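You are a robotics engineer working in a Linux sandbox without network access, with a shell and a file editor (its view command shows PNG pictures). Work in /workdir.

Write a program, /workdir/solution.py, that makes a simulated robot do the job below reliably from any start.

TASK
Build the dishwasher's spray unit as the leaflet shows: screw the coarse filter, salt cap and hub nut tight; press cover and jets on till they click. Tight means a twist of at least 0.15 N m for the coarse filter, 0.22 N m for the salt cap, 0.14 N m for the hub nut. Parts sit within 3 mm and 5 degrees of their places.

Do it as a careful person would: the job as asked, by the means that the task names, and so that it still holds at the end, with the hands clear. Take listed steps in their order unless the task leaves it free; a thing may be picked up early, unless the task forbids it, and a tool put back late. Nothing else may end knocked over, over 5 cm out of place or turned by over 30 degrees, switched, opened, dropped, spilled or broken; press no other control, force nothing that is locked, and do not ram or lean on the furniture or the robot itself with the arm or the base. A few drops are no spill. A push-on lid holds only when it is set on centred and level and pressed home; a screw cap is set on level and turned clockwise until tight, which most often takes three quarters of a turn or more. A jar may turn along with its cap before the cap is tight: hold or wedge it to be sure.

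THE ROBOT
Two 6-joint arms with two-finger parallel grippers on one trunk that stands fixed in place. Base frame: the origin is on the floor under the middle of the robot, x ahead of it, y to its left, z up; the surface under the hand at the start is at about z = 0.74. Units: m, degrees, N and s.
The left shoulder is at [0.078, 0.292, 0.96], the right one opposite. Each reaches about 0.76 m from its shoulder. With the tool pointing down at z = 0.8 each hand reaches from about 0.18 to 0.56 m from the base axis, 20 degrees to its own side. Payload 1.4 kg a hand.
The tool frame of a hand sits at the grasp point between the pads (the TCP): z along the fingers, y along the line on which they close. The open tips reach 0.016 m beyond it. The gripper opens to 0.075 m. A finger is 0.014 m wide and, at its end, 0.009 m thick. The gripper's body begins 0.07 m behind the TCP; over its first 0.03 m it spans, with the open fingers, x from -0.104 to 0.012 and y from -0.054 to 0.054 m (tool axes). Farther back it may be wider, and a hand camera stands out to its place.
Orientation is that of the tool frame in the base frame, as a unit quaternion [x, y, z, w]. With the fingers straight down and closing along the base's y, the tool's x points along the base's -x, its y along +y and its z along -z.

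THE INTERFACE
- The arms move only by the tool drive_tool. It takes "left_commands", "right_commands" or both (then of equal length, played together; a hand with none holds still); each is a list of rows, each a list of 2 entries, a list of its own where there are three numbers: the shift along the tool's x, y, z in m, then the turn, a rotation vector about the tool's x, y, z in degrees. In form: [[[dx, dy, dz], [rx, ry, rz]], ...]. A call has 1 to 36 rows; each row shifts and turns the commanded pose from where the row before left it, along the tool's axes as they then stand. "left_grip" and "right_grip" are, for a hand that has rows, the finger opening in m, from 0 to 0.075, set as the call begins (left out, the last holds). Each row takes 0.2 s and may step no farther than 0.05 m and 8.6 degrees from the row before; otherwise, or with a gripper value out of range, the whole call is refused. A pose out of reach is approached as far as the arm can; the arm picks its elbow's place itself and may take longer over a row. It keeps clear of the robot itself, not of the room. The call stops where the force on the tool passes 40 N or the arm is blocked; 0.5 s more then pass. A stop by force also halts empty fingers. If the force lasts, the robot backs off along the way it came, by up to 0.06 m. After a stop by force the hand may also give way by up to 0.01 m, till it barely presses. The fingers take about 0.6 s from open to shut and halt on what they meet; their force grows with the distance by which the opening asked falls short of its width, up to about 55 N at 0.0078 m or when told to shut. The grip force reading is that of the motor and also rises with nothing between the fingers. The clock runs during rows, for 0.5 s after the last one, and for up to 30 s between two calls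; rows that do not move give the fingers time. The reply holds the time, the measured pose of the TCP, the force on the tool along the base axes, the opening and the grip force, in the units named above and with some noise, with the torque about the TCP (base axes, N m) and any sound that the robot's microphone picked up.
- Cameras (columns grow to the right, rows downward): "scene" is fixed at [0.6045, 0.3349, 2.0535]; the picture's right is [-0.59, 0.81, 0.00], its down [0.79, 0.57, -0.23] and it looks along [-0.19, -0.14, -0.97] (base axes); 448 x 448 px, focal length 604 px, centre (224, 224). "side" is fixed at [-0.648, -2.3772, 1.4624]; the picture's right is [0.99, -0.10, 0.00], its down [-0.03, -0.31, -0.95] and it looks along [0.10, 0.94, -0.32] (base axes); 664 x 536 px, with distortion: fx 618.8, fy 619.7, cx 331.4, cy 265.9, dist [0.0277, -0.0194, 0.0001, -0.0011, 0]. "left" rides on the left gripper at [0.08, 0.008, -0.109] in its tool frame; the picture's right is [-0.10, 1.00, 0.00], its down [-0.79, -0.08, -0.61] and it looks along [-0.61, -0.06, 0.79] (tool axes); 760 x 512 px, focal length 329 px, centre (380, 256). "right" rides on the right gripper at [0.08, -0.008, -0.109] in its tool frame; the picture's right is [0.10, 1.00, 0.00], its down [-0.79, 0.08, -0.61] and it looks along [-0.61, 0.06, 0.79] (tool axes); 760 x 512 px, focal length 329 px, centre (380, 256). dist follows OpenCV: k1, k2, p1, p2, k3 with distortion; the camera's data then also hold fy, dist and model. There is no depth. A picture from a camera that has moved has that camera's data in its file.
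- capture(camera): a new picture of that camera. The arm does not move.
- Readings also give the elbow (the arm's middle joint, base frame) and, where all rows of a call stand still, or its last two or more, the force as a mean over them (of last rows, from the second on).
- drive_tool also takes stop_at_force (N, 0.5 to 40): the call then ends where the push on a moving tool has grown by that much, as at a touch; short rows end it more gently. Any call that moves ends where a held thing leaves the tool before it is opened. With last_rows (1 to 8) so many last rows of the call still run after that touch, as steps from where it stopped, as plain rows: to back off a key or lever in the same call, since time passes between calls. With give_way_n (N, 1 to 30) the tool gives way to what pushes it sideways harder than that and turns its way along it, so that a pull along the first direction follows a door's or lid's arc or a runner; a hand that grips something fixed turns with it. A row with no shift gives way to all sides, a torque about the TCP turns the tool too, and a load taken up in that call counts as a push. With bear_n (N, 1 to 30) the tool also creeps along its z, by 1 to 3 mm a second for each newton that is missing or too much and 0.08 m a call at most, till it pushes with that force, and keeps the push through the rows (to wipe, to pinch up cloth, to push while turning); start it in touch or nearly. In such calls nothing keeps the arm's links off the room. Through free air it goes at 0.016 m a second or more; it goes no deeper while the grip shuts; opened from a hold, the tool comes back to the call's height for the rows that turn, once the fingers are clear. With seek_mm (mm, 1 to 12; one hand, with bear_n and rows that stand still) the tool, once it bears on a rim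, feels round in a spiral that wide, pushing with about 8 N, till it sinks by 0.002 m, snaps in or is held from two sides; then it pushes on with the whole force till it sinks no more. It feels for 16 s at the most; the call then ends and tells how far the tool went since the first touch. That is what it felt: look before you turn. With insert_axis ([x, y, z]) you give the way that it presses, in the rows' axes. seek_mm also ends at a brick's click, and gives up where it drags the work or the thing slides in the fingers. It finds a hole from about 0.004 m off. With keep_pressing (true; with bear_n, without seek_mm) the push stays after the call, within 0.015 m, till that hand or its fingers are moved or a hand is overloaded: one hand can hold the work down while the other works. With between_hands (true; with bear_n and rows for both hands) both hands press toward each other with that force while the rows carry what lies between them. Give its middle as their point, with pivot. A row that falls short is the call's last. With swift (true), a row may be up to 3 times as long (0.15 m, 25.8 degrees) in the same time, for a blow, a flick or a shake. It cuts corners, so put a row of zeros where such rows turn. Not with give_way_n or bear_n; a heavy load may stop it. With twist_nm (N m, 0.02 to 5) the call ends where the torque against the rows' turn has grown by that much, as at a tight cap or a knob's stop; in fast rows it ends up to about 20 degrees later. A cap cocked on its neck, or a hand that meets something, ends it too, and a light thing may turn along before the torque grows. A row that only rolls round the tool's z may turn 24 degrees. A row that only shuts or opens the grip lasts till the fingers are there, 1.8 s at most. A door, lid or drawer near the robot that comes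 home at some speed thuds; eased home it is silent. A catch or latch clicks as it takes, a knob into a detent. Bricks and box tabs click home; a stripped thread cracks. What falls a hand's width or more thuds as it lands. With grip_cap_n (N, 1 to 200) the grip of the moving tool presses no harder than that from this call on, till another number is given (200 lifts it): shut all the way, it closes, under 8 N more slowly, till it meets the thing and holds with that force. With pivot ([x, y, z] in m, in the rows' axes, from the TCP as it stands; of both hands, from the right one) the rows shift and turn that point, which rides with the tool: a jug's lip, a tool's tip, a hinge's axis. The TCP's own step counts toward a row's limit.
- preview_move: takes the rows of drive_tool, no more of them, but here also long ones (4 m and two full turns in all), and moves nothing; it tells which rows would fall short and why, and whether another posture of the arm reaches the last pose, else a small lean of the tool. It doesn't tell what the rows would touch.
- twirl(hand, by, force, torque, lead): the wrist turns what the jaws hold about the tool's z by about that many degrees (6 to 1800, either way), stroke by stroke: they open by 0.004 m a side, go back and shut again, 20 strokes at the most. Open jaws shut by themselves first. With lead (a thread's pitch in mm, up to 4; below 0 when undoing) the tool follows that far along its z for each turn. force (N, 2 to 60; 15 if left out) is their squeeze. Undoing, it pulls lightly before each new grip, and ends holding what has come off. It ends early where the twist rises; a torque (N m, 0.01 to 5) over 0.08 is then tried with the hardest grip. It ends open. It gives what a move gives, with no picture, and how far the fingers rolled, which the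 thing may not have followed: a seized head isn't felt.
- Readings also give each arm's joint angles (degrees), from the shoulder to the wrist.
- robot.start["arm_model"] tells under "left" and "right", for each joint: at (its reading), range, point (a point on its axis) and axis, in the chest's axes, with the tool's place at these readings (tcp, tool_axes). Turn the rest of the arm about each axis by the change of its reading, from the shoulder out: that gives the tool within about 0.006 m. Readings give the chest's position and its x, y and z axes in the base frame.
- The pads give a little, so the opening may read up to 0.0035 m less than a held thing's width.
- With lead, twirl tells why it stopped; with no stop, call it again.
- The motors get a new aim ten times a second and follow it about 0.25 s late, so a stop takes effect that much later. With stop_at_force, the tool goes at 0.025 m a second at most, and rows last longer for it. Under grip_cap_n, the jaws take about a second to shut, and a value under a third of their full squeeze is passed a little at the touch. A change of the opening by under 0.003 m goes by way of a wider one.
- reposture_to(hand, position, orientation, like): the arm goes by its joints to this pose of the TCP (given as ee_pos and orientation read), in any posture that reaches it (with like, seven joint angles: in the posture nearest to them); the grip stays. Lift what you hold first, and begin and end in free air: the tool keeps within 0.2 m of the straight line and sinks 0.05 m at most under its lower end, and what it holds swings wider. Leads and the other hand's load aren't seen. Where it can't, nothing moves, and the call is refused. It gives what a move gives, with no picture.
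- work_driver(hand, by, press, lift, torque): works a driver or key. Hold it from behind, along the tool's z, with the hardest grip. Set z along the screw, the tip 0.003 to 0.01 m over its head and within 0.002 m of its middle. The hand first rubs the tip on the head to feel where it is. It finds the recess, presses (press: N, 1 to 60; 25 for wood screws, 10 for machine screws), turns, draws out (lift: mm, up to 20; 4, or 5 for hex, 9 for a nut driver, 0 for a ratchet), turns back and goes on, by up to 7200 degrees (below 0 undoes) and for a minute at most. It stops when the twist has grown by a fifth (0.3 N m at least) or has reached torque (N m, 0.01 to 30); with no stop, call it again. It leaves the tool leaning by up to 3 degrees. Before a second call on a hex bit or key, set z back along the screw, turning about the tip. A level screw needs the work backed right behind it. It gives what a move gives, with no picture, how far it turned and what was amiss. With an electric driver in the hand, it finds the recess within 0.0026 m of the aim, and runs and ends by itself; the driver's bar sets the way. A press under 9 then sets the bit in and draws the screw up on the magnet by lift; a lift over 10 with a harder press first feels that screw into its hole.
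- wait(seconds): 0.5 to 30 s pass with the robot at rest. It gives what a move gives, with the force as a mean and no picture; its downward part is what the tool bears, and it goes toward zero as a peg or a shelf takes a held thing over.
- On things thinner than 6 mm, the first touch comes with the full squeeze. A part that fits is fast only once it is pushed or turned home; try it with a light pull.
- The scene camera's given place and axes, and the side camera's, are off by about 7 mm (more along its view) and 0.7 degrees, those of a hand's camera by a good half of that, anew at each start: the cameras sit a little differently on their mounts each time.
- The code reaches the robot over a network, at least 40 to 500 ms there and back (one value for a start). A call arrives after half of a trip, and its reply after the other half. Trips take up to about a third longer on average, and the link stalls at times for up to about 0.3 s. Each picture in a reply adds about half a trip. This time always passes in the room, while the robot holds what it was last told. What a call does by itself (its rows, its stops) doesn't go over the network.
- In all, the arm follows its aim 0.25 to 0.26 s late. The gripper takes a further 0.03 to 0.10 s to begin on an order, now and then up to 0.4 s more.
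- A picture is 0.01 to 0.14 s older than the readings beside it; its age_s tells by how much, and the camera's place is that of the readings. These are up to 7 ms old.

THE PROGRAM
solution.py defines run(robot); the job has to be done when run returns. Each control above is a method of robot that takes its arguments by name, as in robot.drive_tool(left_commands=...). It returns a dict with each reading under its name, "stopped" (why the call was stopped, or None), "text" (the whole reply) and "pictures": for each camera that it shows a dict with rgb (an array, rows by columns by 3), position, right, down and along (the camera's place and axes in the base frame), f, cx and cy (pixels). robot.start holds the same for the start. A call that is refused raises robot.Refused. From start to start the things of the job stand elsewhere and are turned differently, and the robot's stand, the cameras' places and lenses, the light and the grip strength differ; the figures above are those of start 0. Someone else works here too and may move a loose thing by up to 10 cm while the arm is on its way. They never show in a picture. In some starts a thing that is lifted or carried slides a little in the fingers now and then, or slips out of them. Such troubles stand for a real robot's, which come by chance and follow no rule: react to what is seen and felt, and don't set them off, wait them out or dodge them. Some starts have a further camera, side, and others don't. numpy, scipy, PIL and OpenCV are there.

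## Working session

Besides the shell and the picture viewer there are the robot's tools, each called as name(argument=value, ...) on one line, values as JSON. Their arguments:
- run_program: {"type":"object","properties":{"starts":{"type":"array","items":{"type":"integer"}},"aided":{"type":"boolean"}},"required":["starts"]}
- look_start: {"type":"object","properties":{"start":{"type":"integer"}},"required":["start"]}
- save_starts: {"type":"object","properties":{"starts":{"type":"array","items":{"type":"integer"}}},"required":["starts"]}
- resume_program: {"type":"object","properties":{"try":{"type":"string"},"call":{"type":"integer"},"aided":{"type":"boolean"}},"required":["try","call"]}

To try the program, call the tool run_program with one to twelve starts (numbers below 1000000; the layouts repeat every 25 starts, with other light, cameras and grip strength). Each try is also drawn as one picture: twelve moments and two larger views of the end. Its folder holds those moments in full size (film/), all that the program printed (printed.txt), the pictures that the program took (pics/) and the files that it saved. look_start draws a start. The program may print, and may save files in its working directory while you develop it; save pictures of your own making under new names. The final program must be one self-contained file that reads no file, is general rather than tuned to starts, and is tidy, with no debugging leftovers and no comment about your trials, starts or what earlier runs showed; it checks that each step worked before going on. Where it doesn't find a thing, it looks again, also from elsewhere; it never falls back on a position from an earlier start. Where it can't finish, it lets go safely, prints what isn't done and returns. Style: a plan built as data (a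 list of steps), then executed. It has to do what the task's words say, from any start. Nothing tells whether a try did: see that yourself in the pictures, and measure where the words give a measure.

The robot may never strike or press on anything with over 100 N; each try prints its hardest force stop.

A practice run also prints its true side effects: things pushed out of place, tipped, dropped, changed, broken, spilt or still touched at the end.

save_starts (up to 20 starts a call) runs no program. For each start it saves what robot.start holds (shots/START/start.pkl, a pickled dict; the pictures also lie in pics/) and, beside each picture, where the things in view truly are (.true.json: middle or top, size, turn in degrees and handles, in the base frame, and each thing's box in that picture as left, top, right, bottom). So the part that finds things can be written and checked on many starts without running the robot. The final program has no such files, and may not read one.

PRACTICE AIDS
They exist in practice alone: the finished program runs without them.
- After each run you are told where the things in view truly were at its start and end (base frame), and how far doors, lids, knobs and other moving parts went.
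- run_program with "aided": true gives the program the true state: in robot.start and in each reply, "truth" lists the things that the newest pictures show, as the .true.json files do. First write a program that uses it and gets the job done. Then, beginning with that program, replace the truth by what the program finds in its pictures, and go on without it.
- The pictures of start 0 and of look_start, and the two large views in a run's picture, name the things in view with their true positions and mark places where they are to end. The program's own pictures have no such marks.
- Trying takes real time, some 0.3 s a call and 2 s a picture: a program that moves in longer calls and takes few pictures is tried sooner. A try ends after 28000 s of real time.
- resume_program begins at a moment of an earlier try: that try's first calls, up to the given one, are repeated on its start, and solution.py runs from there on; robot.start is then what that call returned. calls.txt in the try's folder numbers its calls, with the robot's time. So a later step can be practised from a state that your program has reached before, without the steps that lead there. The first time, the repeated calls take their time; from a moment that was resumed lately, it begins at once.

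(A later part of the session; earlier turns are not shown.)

```bash
cd /workdir; cat src/models.py src/parts.py src/vision.py
```

```text
# The tub's frame stands on the bench under the post, with y toward the sump. Each part's frame is under its middle.
BENCH = 0.74
NECK, SUMP, DRAIN = (0, -0.078), (0, 0.095), (-0.036, 0.040)
BELLY, FLOOR, DECK, RIM, NECK_TOP, SHOULDER, POST_TOP = 0.020, 0.056, 0.075, 0.0815, 0.0935, 0.098, 0.132
PEGS = (0.130, 0.072)


def tub_shape():
    shape, side, near, step, far = Shape(), 0.075, -0.110, -0.050, 0.150
    for s in (1, -1):
        shape.line((s * side, near, DECK), (s * side, step - 0.003, DECK), Z, s * X, 12, cue=DARK)
        shape.line((s * side, step, RIM), (s * side, far, RIM), Z, s * X, 36, cue=DARK, bevel=0.0027)
        shape.line((s * side, near, BELLY), (s * side, near, DECK), -Y, s * X, 6, cue=DARK)
        shape.boxes.append(np.sort([(s * 0.0735, step, BELLY), (s * 0.067, far - 0.0015, RIM - 0.0015)], axis=0))
    shape.line((-side, near, DECK), (side, near, DECK), Z, -Y, 28, cue=DARK)
    shape.line((-side, far, RIM), (side, far, RIM), Z, Y, 28, cue=DARK, bevel=0.0027)
    shape.boxes += [np.array(box) for box in (
        ((-side, near, BELLY), (side, step, DECK)), ((-side, step, BELLY), (side, far, FLOOR)),
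        ((-0.0735, step, BELLY), (0.0735, step + 0.008, RIM - 0.0015)),
        ((-0.0735, far - 0.008, BELLY), (0.0735, far - 0.0015, RIM - 0.0015)))]
    shape.cylinder(0.0201, DECK, NECK_TOP, NECK, bevel=0.0017, cue=LIGHT, foot=False)
    shape.circle((*NECK, NECK_TOP), 0.016, hole=True, crease=True, cue=LIGHT)
    shape.cylinder(0.014, FLOOR, SHOULDER, bevel=0.0015, cue=LIGHT, foot=False, count=32)
    shape.cylinder(0.009, SHOULDER - 0.003, POST_TOP, bevel=0.0007, cue=LIGHT, foot=False, count=32)
    shape.circle((*SUMP, FLOOR), 0.0284, hole=True, crease=True, cue=LIGHT)
    shape.circle((*DRAIN, FLOOR), 0.0095, hole=True, crease=True, cue=LIGHT, count=24)
    return shape


TIP = 0.016   # from the grasp point to the fingertips
# One finger's outline as its own camera sees it, in the tool's frame with the fingers shut.
FINGER = np.array([(-44.0, 1.65, -28), (-7.8, -0.2, 15), (4.7, 0.1, 16.3), (5.6, 2.6, 16), (5.7, 7.3, -11.3), (6.4, 22.8, -50)]) / 1000


def finger_corners(width, side):
    return (FINGER + (0, width / 2, 0)) * (1, side, 1)


def fingers_shape(width):
    shape = Shape()
    for side in (1, -1):
        corners = finger_corners(width, side)
        for start, end, count in zip(corners, corners[1:], (13, 4, 1, 8, 12)):
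            points = start + np.arange(1, count + 1)[:, None] / (count + 2 if count > 12 else count + 1) * (end - start)
            shape.edge(points, side * unit(end - start), np.zeros(3), np.zeros(3), cue=DARK)
    return shape


def hand_spheres(width):
    """Rows of centre and radius that fill the fingers, the gripper's body, the camera and the wrist."""
    finger = [(x, r, z, r) for z, r, xs in (
        (10.5, 4.5, (-7, -2.5, 2.5)), (3, 4.7, (-17, -7, 2.3)), (-6, 5.5, (-29, -14, 1.5)),
        (-17, 8, (-41, -21, -1)), (-30, 10.5, (-57, -39, -21, -3)), (-46, 12, (-75, -52, -28, -5))) for x in xs]
    edge = [(2.5, y, z, 4) for y, z in ((12, -23), (15.5, -36), (18.5, -47), (21, -58))]
    finger = np.array(finger + edge) + (0, 500 * width, 0, 0)
    body = [(x, y, -74, 17) for x in np.linspace(-91, -1, 5) for y in np.linspace(-41, 41, 4)]
    behind = [(82, -10, -104, 20), (82, 10, -104, 20), (84, 0, -126, 24), (40, 0, -125, 24), (-44, 0, -135, 64), (-44, 0, -195, 60), (-44, 0, -255, 60)]
    return np.vstack([finger, finger * (1, -1, 1, 1), body, behind]) / 1000


TUB = tub_shape()
HAND = Shape([((-0.11, -0.06, -0.3), (0.1, 0.06, -0.05)), ((-0.07, -0.045, -0.05), (0.01, 0.045, TIP))])   # as the other hand must avoid it
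# What else stands around the tub: its feet and hose, the wall, the next kit, and the leaflet, which leans away.
FIXTURES = Shape(
    boxes=[((-0.101, -0.102, 0), (0.101, -0.076, 0.007)), ((-0.101, 0.114, 0), (-0.05, 0.141, 0.007)), ((0.05, 0.114, 0), (0.101, 0.141, 0.007)),
           ((0.07, 0.049, 0.024), (0.100, 0.071, 0.046)), ((-0.5, 0.415, 0), (0.6, 0.5, 1)), ((0.008, -0.495, 0), (0.108, -0.425, 0.08)),
           ((-0.2, -0.9, 0), (0.3, -0.475, 0.08)), ((0.125, -0.5, 0), (0.225, -0.43, 0.02))],
    tubes=[(-0.05, -0.41, 0, 0.021, 0, 0.05)])
LEAFLET = Shape(boxes=[((0, -0.22, -0.05), (0.3, 0.27, 0.33))]), pose((0.280, 0, 0), turn(Y, 34.0))
BENCH_EDGE = -0.131   # along x
AREA = (-0.19, -0.46), (0.30, 0.40)
# The robot's trunk in its base frame: a slab, a mast and the feet of both arms.
TRUNK = Shape(boxes=[((-0.08, -0.43, 0.795), (0.1665, 0.43, 0.865))], tubes=[(x, y, 0, 0.055, 0.86, 1.2) for x, y in ((0, 0), (0.06, 0.3), (0.06, -0.3))])


# ---------------------------------------------------------------- the parts

RED, ORANGE, YELLOW, GREEN, BLUE = (0, 1, 0), (0, 0.5, 0.5), (0, 0, 0.9), (0, -1, 0), (0, -0.3, -0.8)
STEEL = (0.35, -0.4, -1.8)


def knob_shape(radius, height, bevel, cue):
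    return Shape().cylinder(radius, 0, height, bevel=bevel, cue=cue)


def ring_shape(radius, bore, height, cue):
    shape = Shape().cylinder(radius, 0, height, bore=bore, cue=cue)
    shape.circle((0, 0, height), bore, hole=True, cue=cue)
    shape.circle((0, 0, 0), bore, hole=True, face=-1, cue=cue)
    return shape


CUP, CUP_BORE = "fine filter", 0.0247   # it is open at both ends


def fine_filter_shape():
    shape = Shape().cylinder(0.0282, 0.052, 0.0657, bore=CUP_BORE, bevel=0.0001, cue=BLUE, count=64)
    shape.circle((0, 0, 0.0657), CUP_BORE, hole=True, cue=BLUE)
    shape.circle((0, 0, 0), 0.0282, face=-1, cue=BLUE)
    shape.tubes.append((0, 0, 0.024, 0.0275, 0, 0.052))
    return shape


def coarse_filter_shape():
    shape = Shape().cylinder(0.0281, 0.040, 0.045, cue=STEEL, count=64).cylinder(0.0224, 0, 0.040, count=32)
    shape.circle((0, 0, 0.045), 0.0181, hole=True, crease=True, cue=LIGHT, count=32)
    shape.block((-0.0246, -0.006, 0.045), (0.0246, 0.006, 0.0557), count=16, bevel=0.0012)
    return shape


PLATE_HOLES, PLATE_HANDLE = ((-0.0452, 0.0292), (0.0502, 0.0152)), np.array([(-0.0072, -0.0424, 0.003), (0.031, -0.0292, 0.0187)])


def plate_shape():
    shape = Shape()
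    shape.block((-0.0932, -0.0682, 0), (0.0932, 0.0682, 0.003), count=40, cue=GREY)
    shape.boxes.clear()
    for x, radius in PLATE_HOLES:
        shape.circle((x, 0, 0.003), radius, hole=True, crease=True, cue=STEEL)
    shape.block(*PLATE_HANDLE, count=10, bevel=0.001)
    shape.boxes.append(np.array([(-0.093, -0.068, 0), (0.093, 0.068, 0.002)]))
    return shape


BLADE = ((0.022, 0.0503, 0.140), (0.0186, 0.0208, 0.0126))
BLADE_TOP, HUB_TOP, PEG_TOP = 0.013, 0.016, 0.018


def spray_arm_shape():
    shape = Shape().cylinder(0.023, 0, HUB_TOP, bore=0.0094, bevel=0.002)
    shape.circle((0, 0, HUB_TOP), 0.0094, hole=True, crease=True, cue=LIGHT, count=32)
    for end in (1, -1):
        for peg in PEGS:
            shape.cylinder(0.00385, BLADE_TOP, PEG_TOP, (end * peg, 0), bevel=0.0003, cue=DARK, count=12)
        for side, (height, face) in product((1, -1), ((BLADE_TOP, Z), (0.003, -Z))):
            corners = np.c_[np.transpose(BLADE) * (end, side), [height] * 3]
            for a, b, count in zip(corners, corners[1:], (5, 18)):
                shape.line(a, b, face, unit(np.cross(b - a, Z)) * -end * side, count, bevel=0.001)
        shape.line((end * 0.1492, -0.004, BLADE_TOP), (end * 0.1492, 0.004, BLADE_TOP), Z, end * X, 3, bevel=0.001)
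    shape.boxes += [np.array([(-x, -y, 0.003), (x, y, BLADE_TOP - 0.001)]) for x, y in ((0.148, 0.011), (0.105, 0.015), (0.075, 0.018))]
    return shape


REST_TOP = 0.014


def rest_shape():
    shape = Shape()
    shape.block((-0.062, -0.032, 0), (0.062, 0.032, 0.004), count=24, cue=STEEL)
    shape.boxes.append(np.array([(-0.059, -0.009, 0), (0.059, 0.009, REST_TOP)]))
    return shape


@dataclass(frozen=True)
class Grip:
    """The fingers close on this width, over a point of the part and with their tips at a height above its foot."""
    width: float
    height: float
    yaws: tuple = ()      # of the tool against the part; none if any will do
    xy: tuple = (0, 0)
    mounts: bool = True   # False if it only serves to fetch the part
    risk: float = 0       # its cost against the plainest grip
    roll: float = 0       # by which the fingers' line slopes till the part has lined up with them

    @property
    def opening(self):
        return self.width + max(0.007, 0.18 * self.width)


@dataclass(frozen=True)
class Kind:
    name: str
    shape: Shape
    paint: tuple      # red against green, yellow against blue, and the tolerance, as shares of the brightness
    face: float       # the height of what is seen from above
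    grips: tuple      # the plainest first
    period: int = 0   # the turn after which the part looks the same; 0 if it is round

    @cached_property
    def radius(self):
        return np.hypot(*self.shape.outline(100 * Z)[0][:, :2].T).max()

    @cached_property
    def fetch_grips(self):
        """All grips; for a round part also those off its middle, those at its top, and those with one finger higher than the other."""
        plain, grips = self.grips[-1], list(self.grips)
        if plain.yaws:
            return grips
        heights = [plain.height] + [self.face - 0.007] * bool(self.face > plain.height + 0.011)
        for height, (aside, risk) in product(heights, ((0, 0), (0.003, 3), (-0.003, 5), (-0.005 - self.radius / 5, 14))):
            if aside or height > plain.height:
                grips.append(replace(plain, height=height, xy=(aside, 0), risk=plain.risk + risk + 5 * (height > plain.height)))
        for roll in 7, -7, 15, -15, 23, -23:
            sine = abs(np.sin(np.radians(roll)))
            low, high = 0.001 + (plain.opening / 2 + 0.004) * sine, self.face - 0.0045 - plain.width / 2 * sine
            if low <= high:
                grips.append(replace(plain, height=float(np.clip(plain.height, low, high)), roll=roll, risk=3 + abs(roll) / 2))
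        return grips

    @cached_property
    def spheres(self):
        """Rows of centre and radius that roughly fill the part."""
        step = min(0.008, self.radius / 2)
        across = np.arange(-int(self.radius / step), int(self.radius / step) + 1)[::1 if self.radius < 0.02 else 2] * step
        grid = np.stack(np.meshgrid(across, across, np.arange(step, 0.07, 2 * step)), -1).reshape(-1, 3)
        grid = grid[self.shape.distance(grid) < step * 0.9]
        return np.c_[grid, np.full(len(grid), step)]


WHITE_PAINT, STEEL_PAINT, ORANGE_PAINT, BLUE_PAINT = (-0.004, -0.009, 0.07), (-0.012, -0.026, 0.036), (0.22, 0.24, 0.1), (-0.10, -0.26, 0.1)
ACROSS, ALONG = (0, 180), (90, 270, 70, 110, 250, 290)
BLADE_GRIPS = tuple(grip for end in (1, -1) for grip in (
    Grip(0.0077, BLADE_TOP + 0.0005, ALONG, (end * PEGS[1], 0), False, 5), Grip(0.0275, 0.003, ACROSS, (end * 0.13, 0), False, 10)))
KINDS = {kind.name: kind for kind in (
    Kind("mesh plate", plate_shape(), STEEL_PAINT, 0.003, (Grip(0.012, 0.005, ACROSS, (0.010, -0.036)), Grip(0.038, 0.005, (90, 270), (0.012, -0.036), risk=3)), 360),
    Kind("spray arm", spray_arm_shape(), STEEL_PAINT, BLADE_TOP, (Grip(0.046, 0.004, ACROSS), *BLADE_GRIPS), 180),
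    Kind("washer rest", rest_shape(), (-0.038, -0.003, 0.036), 0.004, (), 180),
    Kind("fine filter", fine_filter_shape(), BLUE_PAINT, 0.066, (Grip(0.056, 0.057),)),
    Kind("coarse filter", coarse_filter_shape(), STEEL_PAINT, 0.046, (Grip(0.012, 0.0475, ACROSS), Grip(0.056, 0.034, mounts=False, risk=3)), 180),
    Kind("salt cap", knob_shape(0.026, 0.020, 0.0024, GREEN), (-0.26, 0.03, 0.1), 0.020, (Grip(0.052, 0.005),)),
    Kind("salt seal", ring_shape(0.026, 0.021, 0.005, ORANGE), ORANGE_PAINT, 0.005, (Grip(0.052, 0.0005),)),
    Kind("bearing washer", ring_shape(0.017, 0.010, 0.006, YELLOW), (0.065, 0.28, 0.09), 0.006, (Grip(0.034, 0.0005),)),
    Kind("hub nut", knob_shape(0.0165, 0.018, 0.0024, BLUE), BLUE_PAINT, 0.018, (Grip(0.033, 0.004),)),
    Kind("pump cover", knob_shape(0.016, 0.016, 0.0018, ANY), WHITE_PAINT, 0.016, (Grip(0.032, 0.004),)),
    Kind("drain valve", knob_shape(0.009, 0.022, 0.002, RED), (0.37, 0.21, 0.08), 0.022, (Grip(0.018, 0.014),)),
    Kind("orange jet", knob_shape(0.008, 0.016, 0.0018, ORANGE), ORANGE_PAINT, 0.016, (Grip(0.016, 0.004),)),
    Kind("white jet", knob_shape(0.008, 0.013, 0.0015, ANY), WHITE_PAINT, 0.013, (Grip(0.016, 0.003),)))}


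# ---------------------------------------------------------------- pictures

OPPONENT = np.float32([(1 / 3, 1 / 3, 1 / 3), (1, -1, 0), (0.5, 0.5, -1)])


def spread(shift, degrees):
    """A covariance for a pose: shift in mm and turn in degrees, each as one number or one for each axis."""
    return np.diag(np.r_[np.ones(3) * shift / 1000, np.radians(np.ones(3) * degrees)] ** 2 + 1e-12)


def reframed(covariance, rotation):
    both = np.kron(np.eye(2), rotation)
    return both @ covariance @ both.T


def sample(image, pixels):
    flat = pixels.astype(np.float32).reshape(len(pixels), -1, 2)
    return cv2.remap(image, flat, None, cv2.INTER_LINEAR, borderMode=cv2.BORDER_REPLICATE).reshape(pixels.shape[:-1] + image.shape[2:])


def contrast(step, cue):
    """How well colour steps (inside minus outside) agree with the cues; with no cue, any step counts."""
    return np.where(cue.any(-1), np.sum(step * cue, -1), np.linalg.norm(step * (1, 1.3, 1.3), axis=-1))


def hidden(eye, points, things, margin=0.001):
    """Which points lie behind the things, given as pairs of shape and pose."""
    behind = np.zeros(len(points), bool)
    for shape, at in things:
        behind |= shape.hides(apply(inverse(at), eye), apply(inverse(at), points), margin)
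    return behind


@dataclass
class Fit:
    pose: np.ndarray
    information: np.ndarray = None
    share: float = 0.0
    count: int = 0

    def good(self, share=0.6, count=12):
        return self.share >= share and self.count >= count


class Picture:
    """A hand camera's picture, white-balanced on the grey fingers, with that camera's pose and the pixels that they leave free."""

    def __init__(self, shot, camera, mount, width):
        self.f, self.centre, self.camera = shot["f"], np.array([shot["cx"], shot["cy"]]) - 0.5, mount
        hand = np.zeros(shot["rgb"].shape[:2], np.uint8)
        for side in (1, -1):
            beyond = np.array([(0.006, 0.026, -0.060), (0.006, 0.026, -0.085), (-0.06, 0.002, -0.085), (-0.06, 0.002, -0.04)])
            corners = np.vstack([finger_corners(width, side), (beyond + (0, width / 2, 0)) * (1, side, 1)])
            cv2.fillPoly(hand, [np.int32(self.project(corners) + 0.5)], 1)
        grey = np.median(shot["rgb"][:380][hand[:380] > 0], 0) + 1
        self.rgb = shot["rgb"].astype(np.float32) * np.float32(grey.mean() / grey)
        self.colour = self.rgb @ OPPONENT.T
        rail = self.project([(0.006, -0.07, -0.058), (0.006, 0.07, -0.058), (0.006, 0.07, -0.1), (0.006, -0.07, -0.1)])
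        cv2.fillPoly(hand, [np.int32(rail)], 1)
        self.free = cv2.dilate(hand, np.ones((7, 7), np.uint8)) == 0
        self.free[:2] = self.free[430:] = self.free[:, :2] = self.free[:, -2:] = False
        self.camera = camera

    def project(self, points):
        local = apply(inverse(self.camera), points)
        return local[..., :2] / np.maximum(local[..., 2:], 0.005) * self.f + self.centre

    def shows(self, pixels):
        whole = np.clip(pixels + 0.5, 0, np.array(self.free.shape[::-1]) - 1).astype(int)
        return self.free[whole[..., 1], whole[..., 0]]

    def screens(self, shape, at, others):
        """Those of the other things that may stand between the camera and this one."""
        def cone(shape, at):
            ray = apply(at, shape.bounds.mean(0)) - self.camera[:3, 3]
            sine = np.linalg.norm(np.ptp(shape.bounds, axis=0)) / 2 / np.linalg.norm(ray)
            return unit(ray), np.arcsin(sine) if sine < 1 else np.pi
        ray, half = cone(shape, at)
        return [other for other in others if np.arccos(min(1, cone(*other)[0] @ ray)) < half + cone(*other)[1] + 0.05]

    def edges(self, shape, at, others=(), masked=True):
        """The shape's edge points that should show: their indices, places, pixels and outward normals in the picture."""
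        eye = apply(inverse(at), self.camera[:3, 3])
        local, out, seen = shape.outline(eye)
        seen &= ~shape.hides(eye, local + 0.0008 * out + 0.002 * unit(eye - local))
        points = apply(at, local)
        pixels = self.project(points)
        if masked:
            seen &= self.shows(pixels)
        seen[seen] = ~hidden(self.camera[:3, 3], points[seen], others)
        index = np.flatnonzero(seen)
        along = unit(self.project(apply(at, local[index] + 1e-4 * shape.edges[index, 3:6])) - pixels[index])
        normals = along[:, ::-1] * (-1, 1)
        outward = self.project(apply(at, local[index] + 1e-4 * out[index])) - pixels[index]
        return index, points[index], pixels[index], normals * np.sign(np.sum(normals * outward, 1, keepdims=True))

    def probe(self, pixels, normals, offsets):
        """The colours across each edge point at these offsets, averaged a little along the edge."""
        along = normals[:, ::-1] * (-1, 1)
        line = pixels[:, None] + offsets[:, None] * normals[:, None]
        return sum(sample(self.colour, line + step * along[:, None]) for step in (-1.2, 0, 1.2)) / 3

    def sweep(self, shape, at, reach, others=(), masked=True):
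        """Slides the shape's outline over the picture, up to reach pixels: the best score and its shift."""
        index, _, pixels, normals = self.edges(shape, at, others, masked)
        if len(index) < 8:
            return 0.0, np.zeros(2)
        keep = slice(None, None, 1 + len(index) // 110)
        pixels, normals, cues = pixels[keep], normals[keep], shape.edges[index[keep], 14:]
        steps = np.linspace(-reach, reach, 2 * min(15, int(reach / 1.5 + 0.99)) + 1)
        shifts = np.stack(np.meshgrid(steps, steps), -1).reshape(-1, 2)
        gap = max(1.8, reach / 15)
        moved = pixels[:, None] + shifts
        step = sample(self.colour, moved - gap * normals[:, None]) - sample(self.colour, moved + gap * normals[:, None])
        strength = np.maximum(contrast(step, cues[:, None]), 0)
        score = np.mean(strength / (strength + 25) * (self.shows(moved) if masked else 1), 0)
        best = np.argmax(score * (1 - 0.1 * np.sum(shifts ** 2, 1) / max(reach, 1) ** 2))
        return score[best], shifts[best]

    def fit(self, shape, start, covariance, others=(), reach=0.0, masked=True, guess=None):
        """The pose near start (known to within covariance) at which the shape's edges lie on the picture's."""
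        at, stiffness, bias = start if guess is None else guess, np.linalg.inv(covariance), 0.0
        prior = np.block([[stiffness, np.zeros((6, 1))], [np.zeros((1, 6)), 1 / 0.25 ** 2]])
        others = self.screens(shape, at, others)
        shift = self.sweep(shape, at, reach, others, masked)[1] if reach else np.zeros(2)
        for span in (7, 5, 4, 3, 2.5, 2, 2) if reach else (4, 3, 2.5, 2, 2):
            index, points, pixels, normals = self.edges(shape, at, others, masked)
            if len(index) < 6:
                return Fit(start)
            offsets = np.arange(-span - 1.5, span + 1.6, 0.5)
            colours = self.probe(pixels + shift, normals, offsets)
            strength = contrast(colours[:, :-4] - colours[:, 4:], shape.edges[index, None, 14:])
            before, middle, after = strength[:, :-2], strength[:, 1:-1], strength[:, 2:]
            peaks = np.where((middle >= before) & (middle > after), np.maximum(middle, 0), 0)
            best = np.arange(len(index)), np.argmax(np.sqrt(peaks) * np.exp(-(offsets[3:-3] / span) ** 2), 1)
            fine = 0.25 * (before[best] - after[best]) / (before[best] - 2 * middle[best] + after[best] - 1e-6)
            gaps = offsets[3:-3][best[1]] + np.clip(fine, -0.25, 0.25) + normals @ shift - bias
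            clear = np.clip((peaks[best] - 4) / 16, 0, 1)

            local = apply(inverse(self.camera), points)
            slope = np.c_[normals, -np.sum(normals * local[:, :2], 1) / local[:, 2]] * self.f / local[:, 2:] @ self.camera[:3, :3].T
            jacobian = np.c_[slope, np.cross(points - at[:3, 3], slope), np.ones(len(index))]
            misses, error = gaps - normals @ shift, np.r_[difference(at, start), bias]
            for _ in range(3):
                weights = clear / (1 + (misses / (0.35 * span)) ** 2) ** 2 / 0.7 ** 2
                normal = jacobian.T @ (weights[:, None] * jacobian)
                step = np.linalg.solve(normal + prior, jacobian.T @ (weights * gaps) - prior @ error)
                misses = gaps - jacobian @ step
            at, bias, shift = nudged(at, step[:6]), bias + step[6], np.zeros(2)
        hits = (np.abs(misses) < 1.0) & (clear > 0.15)
        information = normal[:6, :6] - np.outer(normal[:6, 6], normal[:6, 6]) / (normal[6, 6] + prior[6, 6])
        return Fit(at, information, hits.mean(), int(hits.sum()))

    def plan(self, height, low, high, cell, others=(), steep=0.45):
        """This picture's colours as seen from straight above on a level plane, where they are valid, and their places."""
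        xs, ys = (np.arange(a, b, cell) for a, b in zip(low, high))
        points = np.stack([*np.meshgrid(xs, ys, indexing="ij"), np.full((len(xs), len(ys)), height)], -1)
        pixels = self.project(points)
        valid = self.shows(pixels) & (unit(self.camera[:3, 3] - points)[..., 2] > steep)
        valid[valid] = ~hidden(self.camera[:3, 3], points[valid], others)
        return sample(cv2.blur(self.colour, (2, 2)), pixels + 0.5), valid, points


def ring_mean(image, valid, inner, outer, cell):
    """The mean of a plan view over a ring around each cell, and the share of that ring that is valid."""
    size = int(outer / cell + 1)
    radius = np.hypot(*np.mgrid[-size:size + 1, -size:size + 1]) * cell
    kernel = np.float32(np.clip((outer - radius) / cell + 0.5, 0, 1) * (np.clip((radius - inner) / cell + 0.5, 0, 1) if inner else 1))
    total, share = (cv2.filter2D(np.float32(a), -1, kernel / kernel.sum(), borderType=cv2.BORDER_CONSTANT) for a in (image * valid, valid))
    return total / np.maximum(share, 0.05), share


def peaks_of(score, least, apart, most):
    """The cells of the highest peaks of a score, apart cells from each other."""
    score, found = score.copy(), []
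    while len(found) < most and score.max() > least:
        i, j = np.unravel_index(np.argmax(score), score.shape)
        found.append((i, j))
        score[max(0, i - apart):i + apart + 1, max(0, j - apart):j + apart + 1] = least
    return found


def find_tub(picture):
    """Looks for the salt neck, a light ring with dark inside and around it, and turns the tub's outline about it."""
    cell, fits = 0.002, []
    colour, valid, points = picture.plan(NECK_TOP, (-0.3, -0.7), (0.4, 0.7), cell)
    light = np.log(colour[..., 0] + 10)
    (inside, _), (ring, seen), (around, _) = (ring_mean(light, valid, *band, cell) for band in ((0, 0.012), (0.016, 0.020), (0.025, 0.031)))
    for i, j in peaks_of((ring - np.maximum(inside, around)) * (seen > 0.6), 0.12, 10, 3):
        starts = [pose(points[i, j] - turn(Z, angle) @ (*NECK, NECK_TOP), turn(Z, angle)) for angle in range(-80, 81, 4)]
        scores = np.array([[picture.sweep(TUB, at, 9)[0] * len(picture.edges(TUB, at)[0]) ** 0.5] for at in starts])
        for k, _ in peaks_of(scores, 0, 1, 3):
            fit = picture.fit(TUB, starts[k], spread(10, 3), reach=10)
            fits.append(picture.fit(TUB, starts[k], spread(10, 3), reach=4, guess=fit.pose))
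            if fits[-1].good(0.86, 150):
                return fits[-1]
    return Fit(pose())


def find_fingers(picture, width, depths):
    """Where the tool lies in a picture whose camera stands at its supposed mount."""
    shape, view = fingers_shape(width), picture.camera[:3, 2]
    starts = sorted((pose(depth * view) for depth in depths), key=lambda at: -picture.sweep(shape, at, 30, masked=False)[0])
    fits = [picture.fit(shape, pose(), spread(4, 0.3), reach=30, masked=False, guess=start) for start in starts[:3]]
    fits = [picture.fit(shape, pose(), spread(4, 0.3), reach=4, masked=False, guess=fit.pose) for fit in fits]
    return max(fits, key=lambda fit: fit.count)


def likeness(colour, paint):
    """From 0 to 1, how well the colours of a plan view match a paint. White must also outshine its surroundings."""
    light = colour[..., 0]
    match = np.clip(1.6 - np.linalg.norm(colour[..., 1:] / (3 * light[..., None] + 10) - paint[:2], axis=-1) / paint[2], 0, 1)
    if paint is WHITE_PAINT:
        match *= np.clip(5 * light / (cv2.medianBlur(np.uint8(np.minimum(light, 255)), 35) + 1.0) - 5.1, 0, 1)
    return match


@lru_cache(maxsize=None)
def stencil(kind, angle, cell):
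    """A filter that weighs a part's top view against a band around it."""
    size = int(kind.radius / cell) + 6
    grid = np.stack([*np.mgrid[-size:size + 1, -size:size + 1] * cell, np.zeros((2 * size + 1,) * 2)], -1)
    inside = np.uint8(kind.shape.hides(100 * Z, grid.reshape(-1, 3) @ turn(Z, angle)).reshape(grid.shape[:2]))
    away = cv2.distanceTransform(1 - inside, cv2.DIST_L2, 3)
    band = (away > 1.5) & (away < 5)
    return np.float32(inside / inside.sum() - band / band.sum())


def candidates(picture, kind, level, area, others):
    """The poses within an area, standing at that level, at which the picture has a patch of a part's colour and form."""
    cell = 0.002 if kind.radius < 0.05 else 0.004
    colour, valid, points = picture.plan(level + kind.face, *area, cell, others)
    match = np.float32((likeness(colour, kind.paint) - 0.5) * valid)
    angles = np.arange(0, kind.period or 1, 5 if kind.radius > 0.12 else 10)
    scores = np.array([cv2.filter2D(match, -1, stencil(kind, angle, cell), borderType=cv2.BORDER_CONSTANT) for angle in angles])
    for i, j in peaks_of(scores.max(0), 0.33, int(kind.radius / cell), 4):
        starts = [pose(points[i, j] - kind.face * Z, turn(Z, angle)) for angle in angles[scores[:, i, j] > 0.9 * scores[:, i, j].max()]]
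        near = picture.screens(kind.shape, starts[0], others)
        yield max(starts, key=lambda at: picture.sweep(kind.shape, at, 4, near)[0]) if kind.period else starts[0]


def painted(picture, kind, at, others):
    """Whether a part's visible top has its colour; a white one must be lighter than the ground on all sides."""
    reach = np.ones(2) * max(kind.radius, 0.036)
    colour, valid, points = picture.plan(at[2, 3] + kind.face, at[:2, 3] - reach, at[:2, 3] + reach, 0.002, others, 0.2)
    match, colour, points = likeness(colour, kind.paint)[valid], colour[valid], apply(inverse(at), points[valid]) * (1, 1, 0)
    top = kind.shape.hides(100 * Z, points, -0.001)
    if not top.any() or match[top].mean() < 0.5:
        return False
    if kind.paint is WHITE_PAINT:
        band, sector = np.abs(np.hypot(*points.T[:2]) - kind.radius - 0.005) < 0.003, angle_about(Z, X, points) // 45
        return all(np.median(colour[band & (sector == k), 0]) < 0.93 * np.median(colour[top, 0]) for k in np.unique(sector[band]))
    return True
```

```bash
cd /workdir; cat src/arm.py src/world.py
```

```text
# ---------------------------------------------------------------- arms

JOINTS = [0, 1, 3, 4, 5, 6]
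DOWN = np.diag([-1.0, 1.0, -1.0])
OPEN = 0.075
PLAY = np.array([0.13, 0.25, 0.17, 0.22, 0.22, 0.2])   # degrees by which each joint trails its command
STIFFNESS = 620    # N for each metre by which the command lies below what the tool touches
LEAST_ELBOW = 25   # degrees; a straighter arm follows badly
STILL = [[0, 0, 0], [0, 0, 0]]


def exact(axes):
    """The rotation nearest to three rounded axes."""
    return Rotation.from_matrix(np.transpose(axes)).as_matrix()


def camera_of(shot):
    return pose(shot["position"], exact([shot["right"], shot["down"], shot["along"]]))


def eased(length, pace):
    """The shares of a way at each row, for a soft start and end."""
    return (1 - np.cos(np.linspace(0, np.pi, int(1.5 * length / pace) + 2)[1:, None])) / 2


class Chain:
    """An arm's kinematics as its motors know them: a swivel, three parallel joints and a wrist. Angles in degrees."""

    def __init__(self, model, chest):
        self.home, self.limits, points, axes = (np.array(model[key], float)[JOINTS] for key in ("at", "range", "point", "axis"))
        self.limits[2, 0] = LEAST_ELBOW
        self.points, self.axes = apply(chest, points), unit(axes) @ chest[:3, :3].T
        self.tool = chest @ pose(model["tcp"], exact(model["tool_axes"]))
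        self.wrist = self.points[5] + self.axes[5] * dot(self.points[4] - self.points[5], self.axes[5])

    def forward(self, joints):
        T = self.tool
        for i in reversed(range(6)):
            rotation = turn(self.axes[i], joints[..., i] - self.home[i])
            T = pose(self.points[i] - rotation @ self.points[i], rotation) @ T
        return T

    def solve(self, T):
        """The joints for poses; where one is too far, the elbow's angle lies below its limit."""
        (swivel, hinge, _, _, side, shaft), points = self.axes, self.points
        rotation = T[..., :3, :3] @ self.tool[:3, :3].T
        wrist = T[..., :3, 3] + turned(rotation, self.wrist - self.tool[:3, 3]) - points[0]
        swing = angle_about(swivel, self.wrist - points[0], wrist)
        rotation, wrist = turn(swivel, -swing) @ rotation, points[0] + turned(turn(swivel, -swing), wrist)
        new_shaft = turned(rotation, shaft)
        new_side = unit(np.cross(hinge, new_shaft)) * np.sign(dot(side, np.cross(hinge, shaft)))
        pitch = angle_about(hinge, side, new_side)
        yaw = angle_about(new_side, turned(turn(hinge, pitch), shaft), new_shaft)
        roll = angle_about(new_shaft, new_side, turned(rotation, side))
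        span = wrist + turned(turn(hinge, pitch), points[3] - self.wrist) - points[1]
        upper, fore, span = (v - dot(v, hinge)[..., None] * hinge for v in (points[2] - points[1], points[3] - points[2], span))
        cosine = (dot(span, span) - dot(upper, upper) - dot(fore, fore)) / (2 * np.sqrt(dot(upper, upper) * dot(fore, fore)))
        elbow = np.degrees(np.arccos(np.clip(cosine, -1, 1))) - angle_about(hinge, upper, fore)
        kept = np.maximum(elbow, LEAST_ELBOW - self.home[2])
        shoulder = angle_about(hinge, upper + turned(turn(hinge, kept), fore), span)
        return wrap(self.home + np.stack([swing, shoulder, elbow, pitch - shoulder - kept, yaw, roll], -1))

    def slack(self, joints):
        """How many degrees the joints stay within their limits."""
        return np.minimum(joints - self.limits[:, 0], self.limits[:, 1] - joints).min(-1)


class Arm:
    """One arm. Its errors (joint offsets, sag, base, camera mount) turn readings into true poses and back."""

    DOUBT = np.r_[[0.4] * 3, [2.2] * 3, [0.0015] * 3, np.radians([0.15, 0.3, 0.2]), [0.004] * 3, np.radians([0.3] * 3)]
    EASY = np.array([0.0, 30, 90, 60, 90, 0])

    def __init__(self, robot, hand):
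        self.robot, self.hand, self.side = robot, hand, 1 if hand == "left" else -1
        start = robot.start
        self.chain = Chain(start["arm_model"][hand], pose(start["chest position"], exact(start["chest axes"])))
        self.leaning, self.mount_offsets = np.zeros(6), []
        self.part, self.grip, self.hold, self.parked, self.sounds = None, None, None, False, []
        self.calibrate(np.zeros(len(self.DOUBT)), pose())
        self.read(start)
        self.given_mount = inverse(self.reading) @ camera_of(start["pictures"][hand])

    def read(self, reply):
        self.reply, self.width, self.force = reply, reply[self.hand + "_width"], reply[self.hand + "_wrist_force"]
        self.sounds += re.findall(r"snap|click|pop|crack|thud", str(reply.get("heard")))
        self.reading = pose(reply[self.hand + "_ee_pos"], Rotation.from_quat(reply[self.hand + "_orientation"]).as_matrix())
        self.joints = self.chain.solve(self.reading)

    def rest(self):
        """Waits till the arm has stopped swinging."""
        for _ in range(8):
            before = self.reading
            self.read(self.robot.wait(seconds=0.5))
            if np.abs(difference(self.reading, before)[:3]).max() < 0.00025:
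                break

    def capture(self):
        """Takes a picture at rest. The camera's place in it is the newest and finest reading of the arm."""
        self.rest()
        shot = self.robot.capture(camera=self.hand)["pictures"][self.hand]
        self.mount_offsets.append(difference(inverse(self.reading) @ camera_of(shot), self.given_mount))
        self.joints = self.chain.solve(camera_of(shot) @ inverse(nudged(self.given_mount, np.median(self.mount_offsets, 0))))
        return shot

    def bend(self, joints, errors):
        """By how much the joints truly differ from their readings: their offsets, and the sag under the arm's weight."""
        slopes = np.concatenate([np.cumsum(joints[..., 1:4], -1) - (0, 14, 0), 90 - joints[..., 4:5]], -1)
        return errors[:6] + np.sin(np.radians(slopes)) @ np.diag([0, 0.55, 0.25, 0.9, 0.4, 0])[1:5]

    def base(self, errors):
        """Where the arm is truly mounted, given that its readings are nearly right in an easy posture."""
        lean = rot(errors[9:12] + (0, -0.0168, 0))
        read, bent = self.chain.forward(np.array([self.EASY, self.EASY + self.bend(self.EASY, errors)]))[:, :3, 3]
        return pose(read - lean @ bent + errors[6:9] + (-0.0006, 0, 0.0016), lean)

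    def bent(self, joints, errors):
        return self.chain.forward(joints + self.bend(joints, errors))

    def true(self, joints):
        """Where the tool is at these readings, in the tub's frame."""
        return self.stand @ self.bent(joints, self.errors)

    def mount(self, errors=None):
        return nudged(self.given_mount, (self.errors if errors is None else errors)[12:])

    def calibrate(self, errors, tub):
        self.errors, self.stand = errors, inverse(tub) @ self.base(errors)

    def aim(self, T):
        """The joint readings at which the tool truly is at T."""
        joints = self.chain.solve(inverse(self.stand) @ T)
        return joints - self.bend(joints - self.errors[:6], self.errors)

    def reaches(self, T, spare=1.0):
        return self.chain.slack(self.aim(T)) > spare

    @property
    def tool(self):
        return self.true(self.joints)

    @property
    def twist(self):
        """The torque against a clockwise turn, with the joints' friction in it."""
        return self.reply[self.hand + "_moment"][2]

    @property
    def gripping(self):
        return abs(self.width - self.grip.width + 0.0015) < 0.004

    @property
    def held(self):
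        """Where the part in the hand is."""
        return self.tool @ inverse(self.hold)

    def call(self, rows, grip=None, **options):
        self.read(self.robot.drive_tool(**{self.hand + "_commands": rows}, **({} if grip is None else {self.hand + "_grip": float(grip)}), **options))
        return self.reply

    def follow(self, path, grip=None, play=PLAY, **options):
        """Leads the joints through a path, a row for each step, with the command ahead by the play of each joint."""
        last, commands = self.joints, [self.joints + play * self.leaning]
        for joints in path:
            moving = np.abs(joints - last) > 0.025
            self.leaning, last = np.where(moving, np.sign(joints - last), self.leaning), np.where(moving, joints, last)
            commands.append(last + play * self.leaning)
        poses = self.chain.forward(np.array(commands))
        rows = []
        for A, B in zip(poses, poses[1:]):
            step = difference(B, A)
            count = int(max(np.linalg.norm(step[:3]) / 0.049, np.linalg.norm(step[3:]) / np.radians(8.4))) + 1
            for k in range(count):
                back = (rot(step[3:] * k / count) @ A[:3, :3]).T
                rows.append([(back @ step[:3] / count).tolist(), np.degrees(back @ step[3:] / count).tolist()])
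        for k in range(0, len(rows), 36):
            if self.call(rows[k:k + 36], grip, **options)["stopped"]:
                break
        return self.reply["stopped"]

    def line(self, start, end, pace):
        """The joints along a straight way, drawn in where it is out of reach."""
        step = difference(end, start)
        return self.within_limits(self.aim(nudged(start, eased(max(np.linalg.norm(step[:3]), 0.3 * np.linalg.norm(step[3:])), pace) * step)))

    def sweep(self, start, end, pace):
        """The joints on their own straight way between two poses."""
        start, end = self.within_limits(self.aim(start)), self.within_limits(self.aim(end))
        step = difference(self.true(end), self.true(start))
        return start + eased(max(np.linalg.norm(step[:3]), np.abs(end - start).max() / 190), pace) * (end - start)

    def within_limits(self, joints):
        return np.clip(joints, self.chain.limits[:, 0], self.chain.limits[:, 1] - 0.5)

    def go(self, goal, pace=0.01, grip=None, **options):
        return self.follow(self.line(self.tool, goal, pace), grip, **options)

    def push(self, depth, force):
        """Goes down by about that much, or till it pushes with that force. Returns whether it met it."""
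        stopped = self.go(shifted(self.tool, -(depth + force / (0.8 * STIFFNESS)) * Z), 0.004, stop_at_force=force)
        self.relax()
        return bool(stopped)

    def relax(self):
        """Takes the weight off whatever the tool bears on."""
        for _ in range(4):
            if self.force[2] > 3:
                self.go(shifted(self.tool, 0.8 * self.force[2] / STIFFNESS * Z))

    def miss(self, goal):
        step = difference(goal, self.tool)
        return max(np.linalg.norm(step[:2]), 0.5 * abs(step[2]), 0.04 * np.linalg.norm(step[3:]))

    def settle(self, goal, tolerance=0.0004, tries=9):
        """Takes out what friction has left of a move, in ever smaller steps. Gives up where something is in the way."""
        for _ in range(tries):
            miss = self.miss(goal)
            if miss < tolerance:
                break
            gain = 1 if miss > 0.002 else np.array([0.7, 0.7, 0.45, 0.3, 0.3, 0.3])
            stopped = self.follow(self.line(self.tool, nudged(self.tool, gain * difference(goal, self.tool)), 0.005), play=PLAY / 2)
            if stopped or self.miss(goal) > max(0.003, 0.8 * miss):
                break
        return self.miss(goal)

    def approach(self, goal, pace, force, tolerance, grip=None):
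        """Goes to a pose among things. Returns whether it got there; friction alone may stop it once."""
        for more in 0, 3:
            if not self.go(goal, pace, grip, stop_at_force=force + more) or self.miss(goal) < 0.003:
                return self.settle(goal, tolerance, 9 if tolerance < 0.001 else 4) < 0.003
        return False


class Calibration:
    """Finds the errors of both arms and the tub's place from all sightings of the tub and of the fingers."""

    def __init__(self, arms):
        self.arms, self.place, self.sightings = arms, np.array([0.4, 0, 0]), {arm: ([], []) for arm in arms}
        for arm in arms:
            arm.calibrate(arm.errors, self.tub)

    @staticmethod
    def on_bench(place):
        return pose((*place[:2], BENCH), turn(Z, place[2]))

    @property
    def tub(self):
        return self.on_bench(self.place)

    def seen(self, arm, is_tub):
        return len(self.sightings[arm][is_tub])

    def add(self, arm, camera, fit, is_tub):
        """A fit made with the camera supposed there: of the tub in the room, or of the fingers in the tool's frame."""
        noise = np.linalg.inv(spread(0.6, 0.12) if is_tub else spread(0.3, 0.25))
        values, vectors = np.linalg.eigh(noise - noise @ np.linalg.solve(fit.information + noise, noise))
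        if is_tub and not any(self.seen(other, True) for other in self.arms):
            self.place = np.r_[(self.tub @ fit.pose)[:2, 3], heading(self.tub @ fit.pose)]
        self.sightings[arm][is_tub].append((arm.joints, inverse(camera) @ fit.pose, (vectors * np.sqrt(np.maximum(values, 0))).T))

    def misses(self, guess):
        misses = [(guess[:3] - self.place) * 1e-3]
        for arm, errors in zip(self.arms, np.split(guess[3:] * np.tile(Arm.DOUBT, 2), 2)):
            for is_tub, sightings in enumerate(self.sightings[arm]):
                if sightings:
                    joints, seen, weights = map(np.array, zip(*sightings))
                    seen = arm.mount(errors) @ seen
                    if is_tub:
                        seen = inverse(self.on_bench(guess)) @ arm.base(errors) @ arm.bent(joints, errors) @ seen
                    miss = turned(weights, difference(seen, pose()))
                    size = dot(miss, miss)[:, None] + 1e-9
                    misses.append((miss * np.sqrt(30 * np.log1p(size / 30) / size)).ravel())
        return np.concatenate(misses + [guess[3:]])

    def solve(self):
        guess = np.concatenate([self.place] + [arm.errors / Arm.DOUBT for arm in self.arms])
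        guess = least_squares(self.misses, guess, x_scale="jac", max_nfev=12, ftol=1e-4).x
        self.place = guess[:3]
        for arm, errors in zip(self.arms, np.split(guess[3:], 2)):
            arm.calibrate(errors * Arm.DOUBT, self.tub)


# ---------------------------------------------------------------- what stands where

@dataclass(eq=False)
class Part:
    kind: Kind
    pose: np.ndarray = None   # in the tub's frame; None while it is not known
    loose: bool = True        # False once it is in a hand or mounted
    shunned: tuple = ()       # poses of the tool in which taking it has failed


class Scene:
    """The parts' places as the pictures so far have shown them."""

    def __init__(self, trunk):
        self.fixed = [(TUB, pose()), (FIXTURES, pose()), LEAFLET, (TRUNK, trunk)]
        self.parts = [Part(kind) for kind in KINDS.values() for _ in range(2 if "jet" in kind.name else 1)]
        self.rest, self.blade = self.named("washer rest")[0], self.named("spray arm")[0]

    def named(self, name):
        return [part for part in self.parts if part.kind.name == name]

    def things(self, *but):
        return self.fixed + [(part.kind.shape, part.pose) for part in self.parts if part.pose is not None and part not in but]

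    def level(self, kind, at):
        """The height at which a part would stand there: on the bench, or for a ring on the rest's bar."""
        if kind.face > 0.007 or kind.period:
            return 0.0
        return REST_TOP * (self.rest.pose is None or np.all(np.abs(apply(inverse(self.rest.pose), at[:3, 3])[:2]) < (0.062, 0.014)))

    def recognise(self, picture, part, at, flattest=0.5):
        """The part's pose if the picture shows it at about that one, and whether the place was in plain view."""
        kind, others = part.kind, picture.screens(part.kind.shape, at, self.things(part))
        whole = len(picture.edges(kind.shape, at, masked=False)[0])
        shown = len(picture.edges(kind.shape, at, others)[0]) / max(whole, 1)
        steep = unit(picture.camera[:3, 3] - at[:3, 3])[2]
        if shown < 0.55 or steep < flattest:
            return None, False
        doubt = spread((8, 8, 1.5 * (kind.radius > 0.05)), (0, 0, 8 * bool(kind.period)))
        fit = picture.fit(kind.shape, at, doubt, others, reach=9)
        if kind.period:
            fit = picture.fit(kind.shape, at, doubt, others, reach=3, guess=fit.pose)
        if fit.good(0.64, 0.45 * whole) and (painted(picture, kind, fit.pose, others) or part.pose is not None and fit.share > 0.82):
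            return fit.pose, True
        return None, shown > 0.8 and steep > 0.6

    def free(self, part, at):
        """Whether the part could stand there without being inside a fixture or a larger thing."""
        core, smaller = apply(at, part.kind.spheres[:, :3]), [p for p in self.parts[self.parts.index(part):] if p.kind is not part.kind]
        return all(np.mean(shape.distance(apply(inverse(there), core)) < 0) < 0.25 for shape, there in self.things(part, *smaller))

    def update(self, picture):
        """Follows the loose parts that a picture shows and searches it for missing ones. Returns those it saw."""
        seen = []
        for part in (part for part in self.parts if part.loose):
            found = None
            if part.pose is not None:
                part.pose[2, 3] = self.level(part.kind, part.pose)
                found, plain = self.recognise(picture, part, part.pose)
                if plain or not self.free(part, part.pose):
                    part.pose = found
            if part.pose is None:
                part.pose = found = self.search(picture, part)
            if found is not None:
                seen.append(part)
        return seen

    def search(self, picture, part):
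        for level in {self.level(part.kind, self.rest.pose), 0.0} if self.rest.pose is not None else {self.level(part.kind, pose())}:
            for at in candidates(picture, part.kind, level, AREA, self.fixed[:1]):
                if self.level(part.kind, at) == level and self.free(part, at):
                    found = self.recognise(picture, part, at)[0]
                    if found is not None and self.free(part, found):
                        return found
        return None
```

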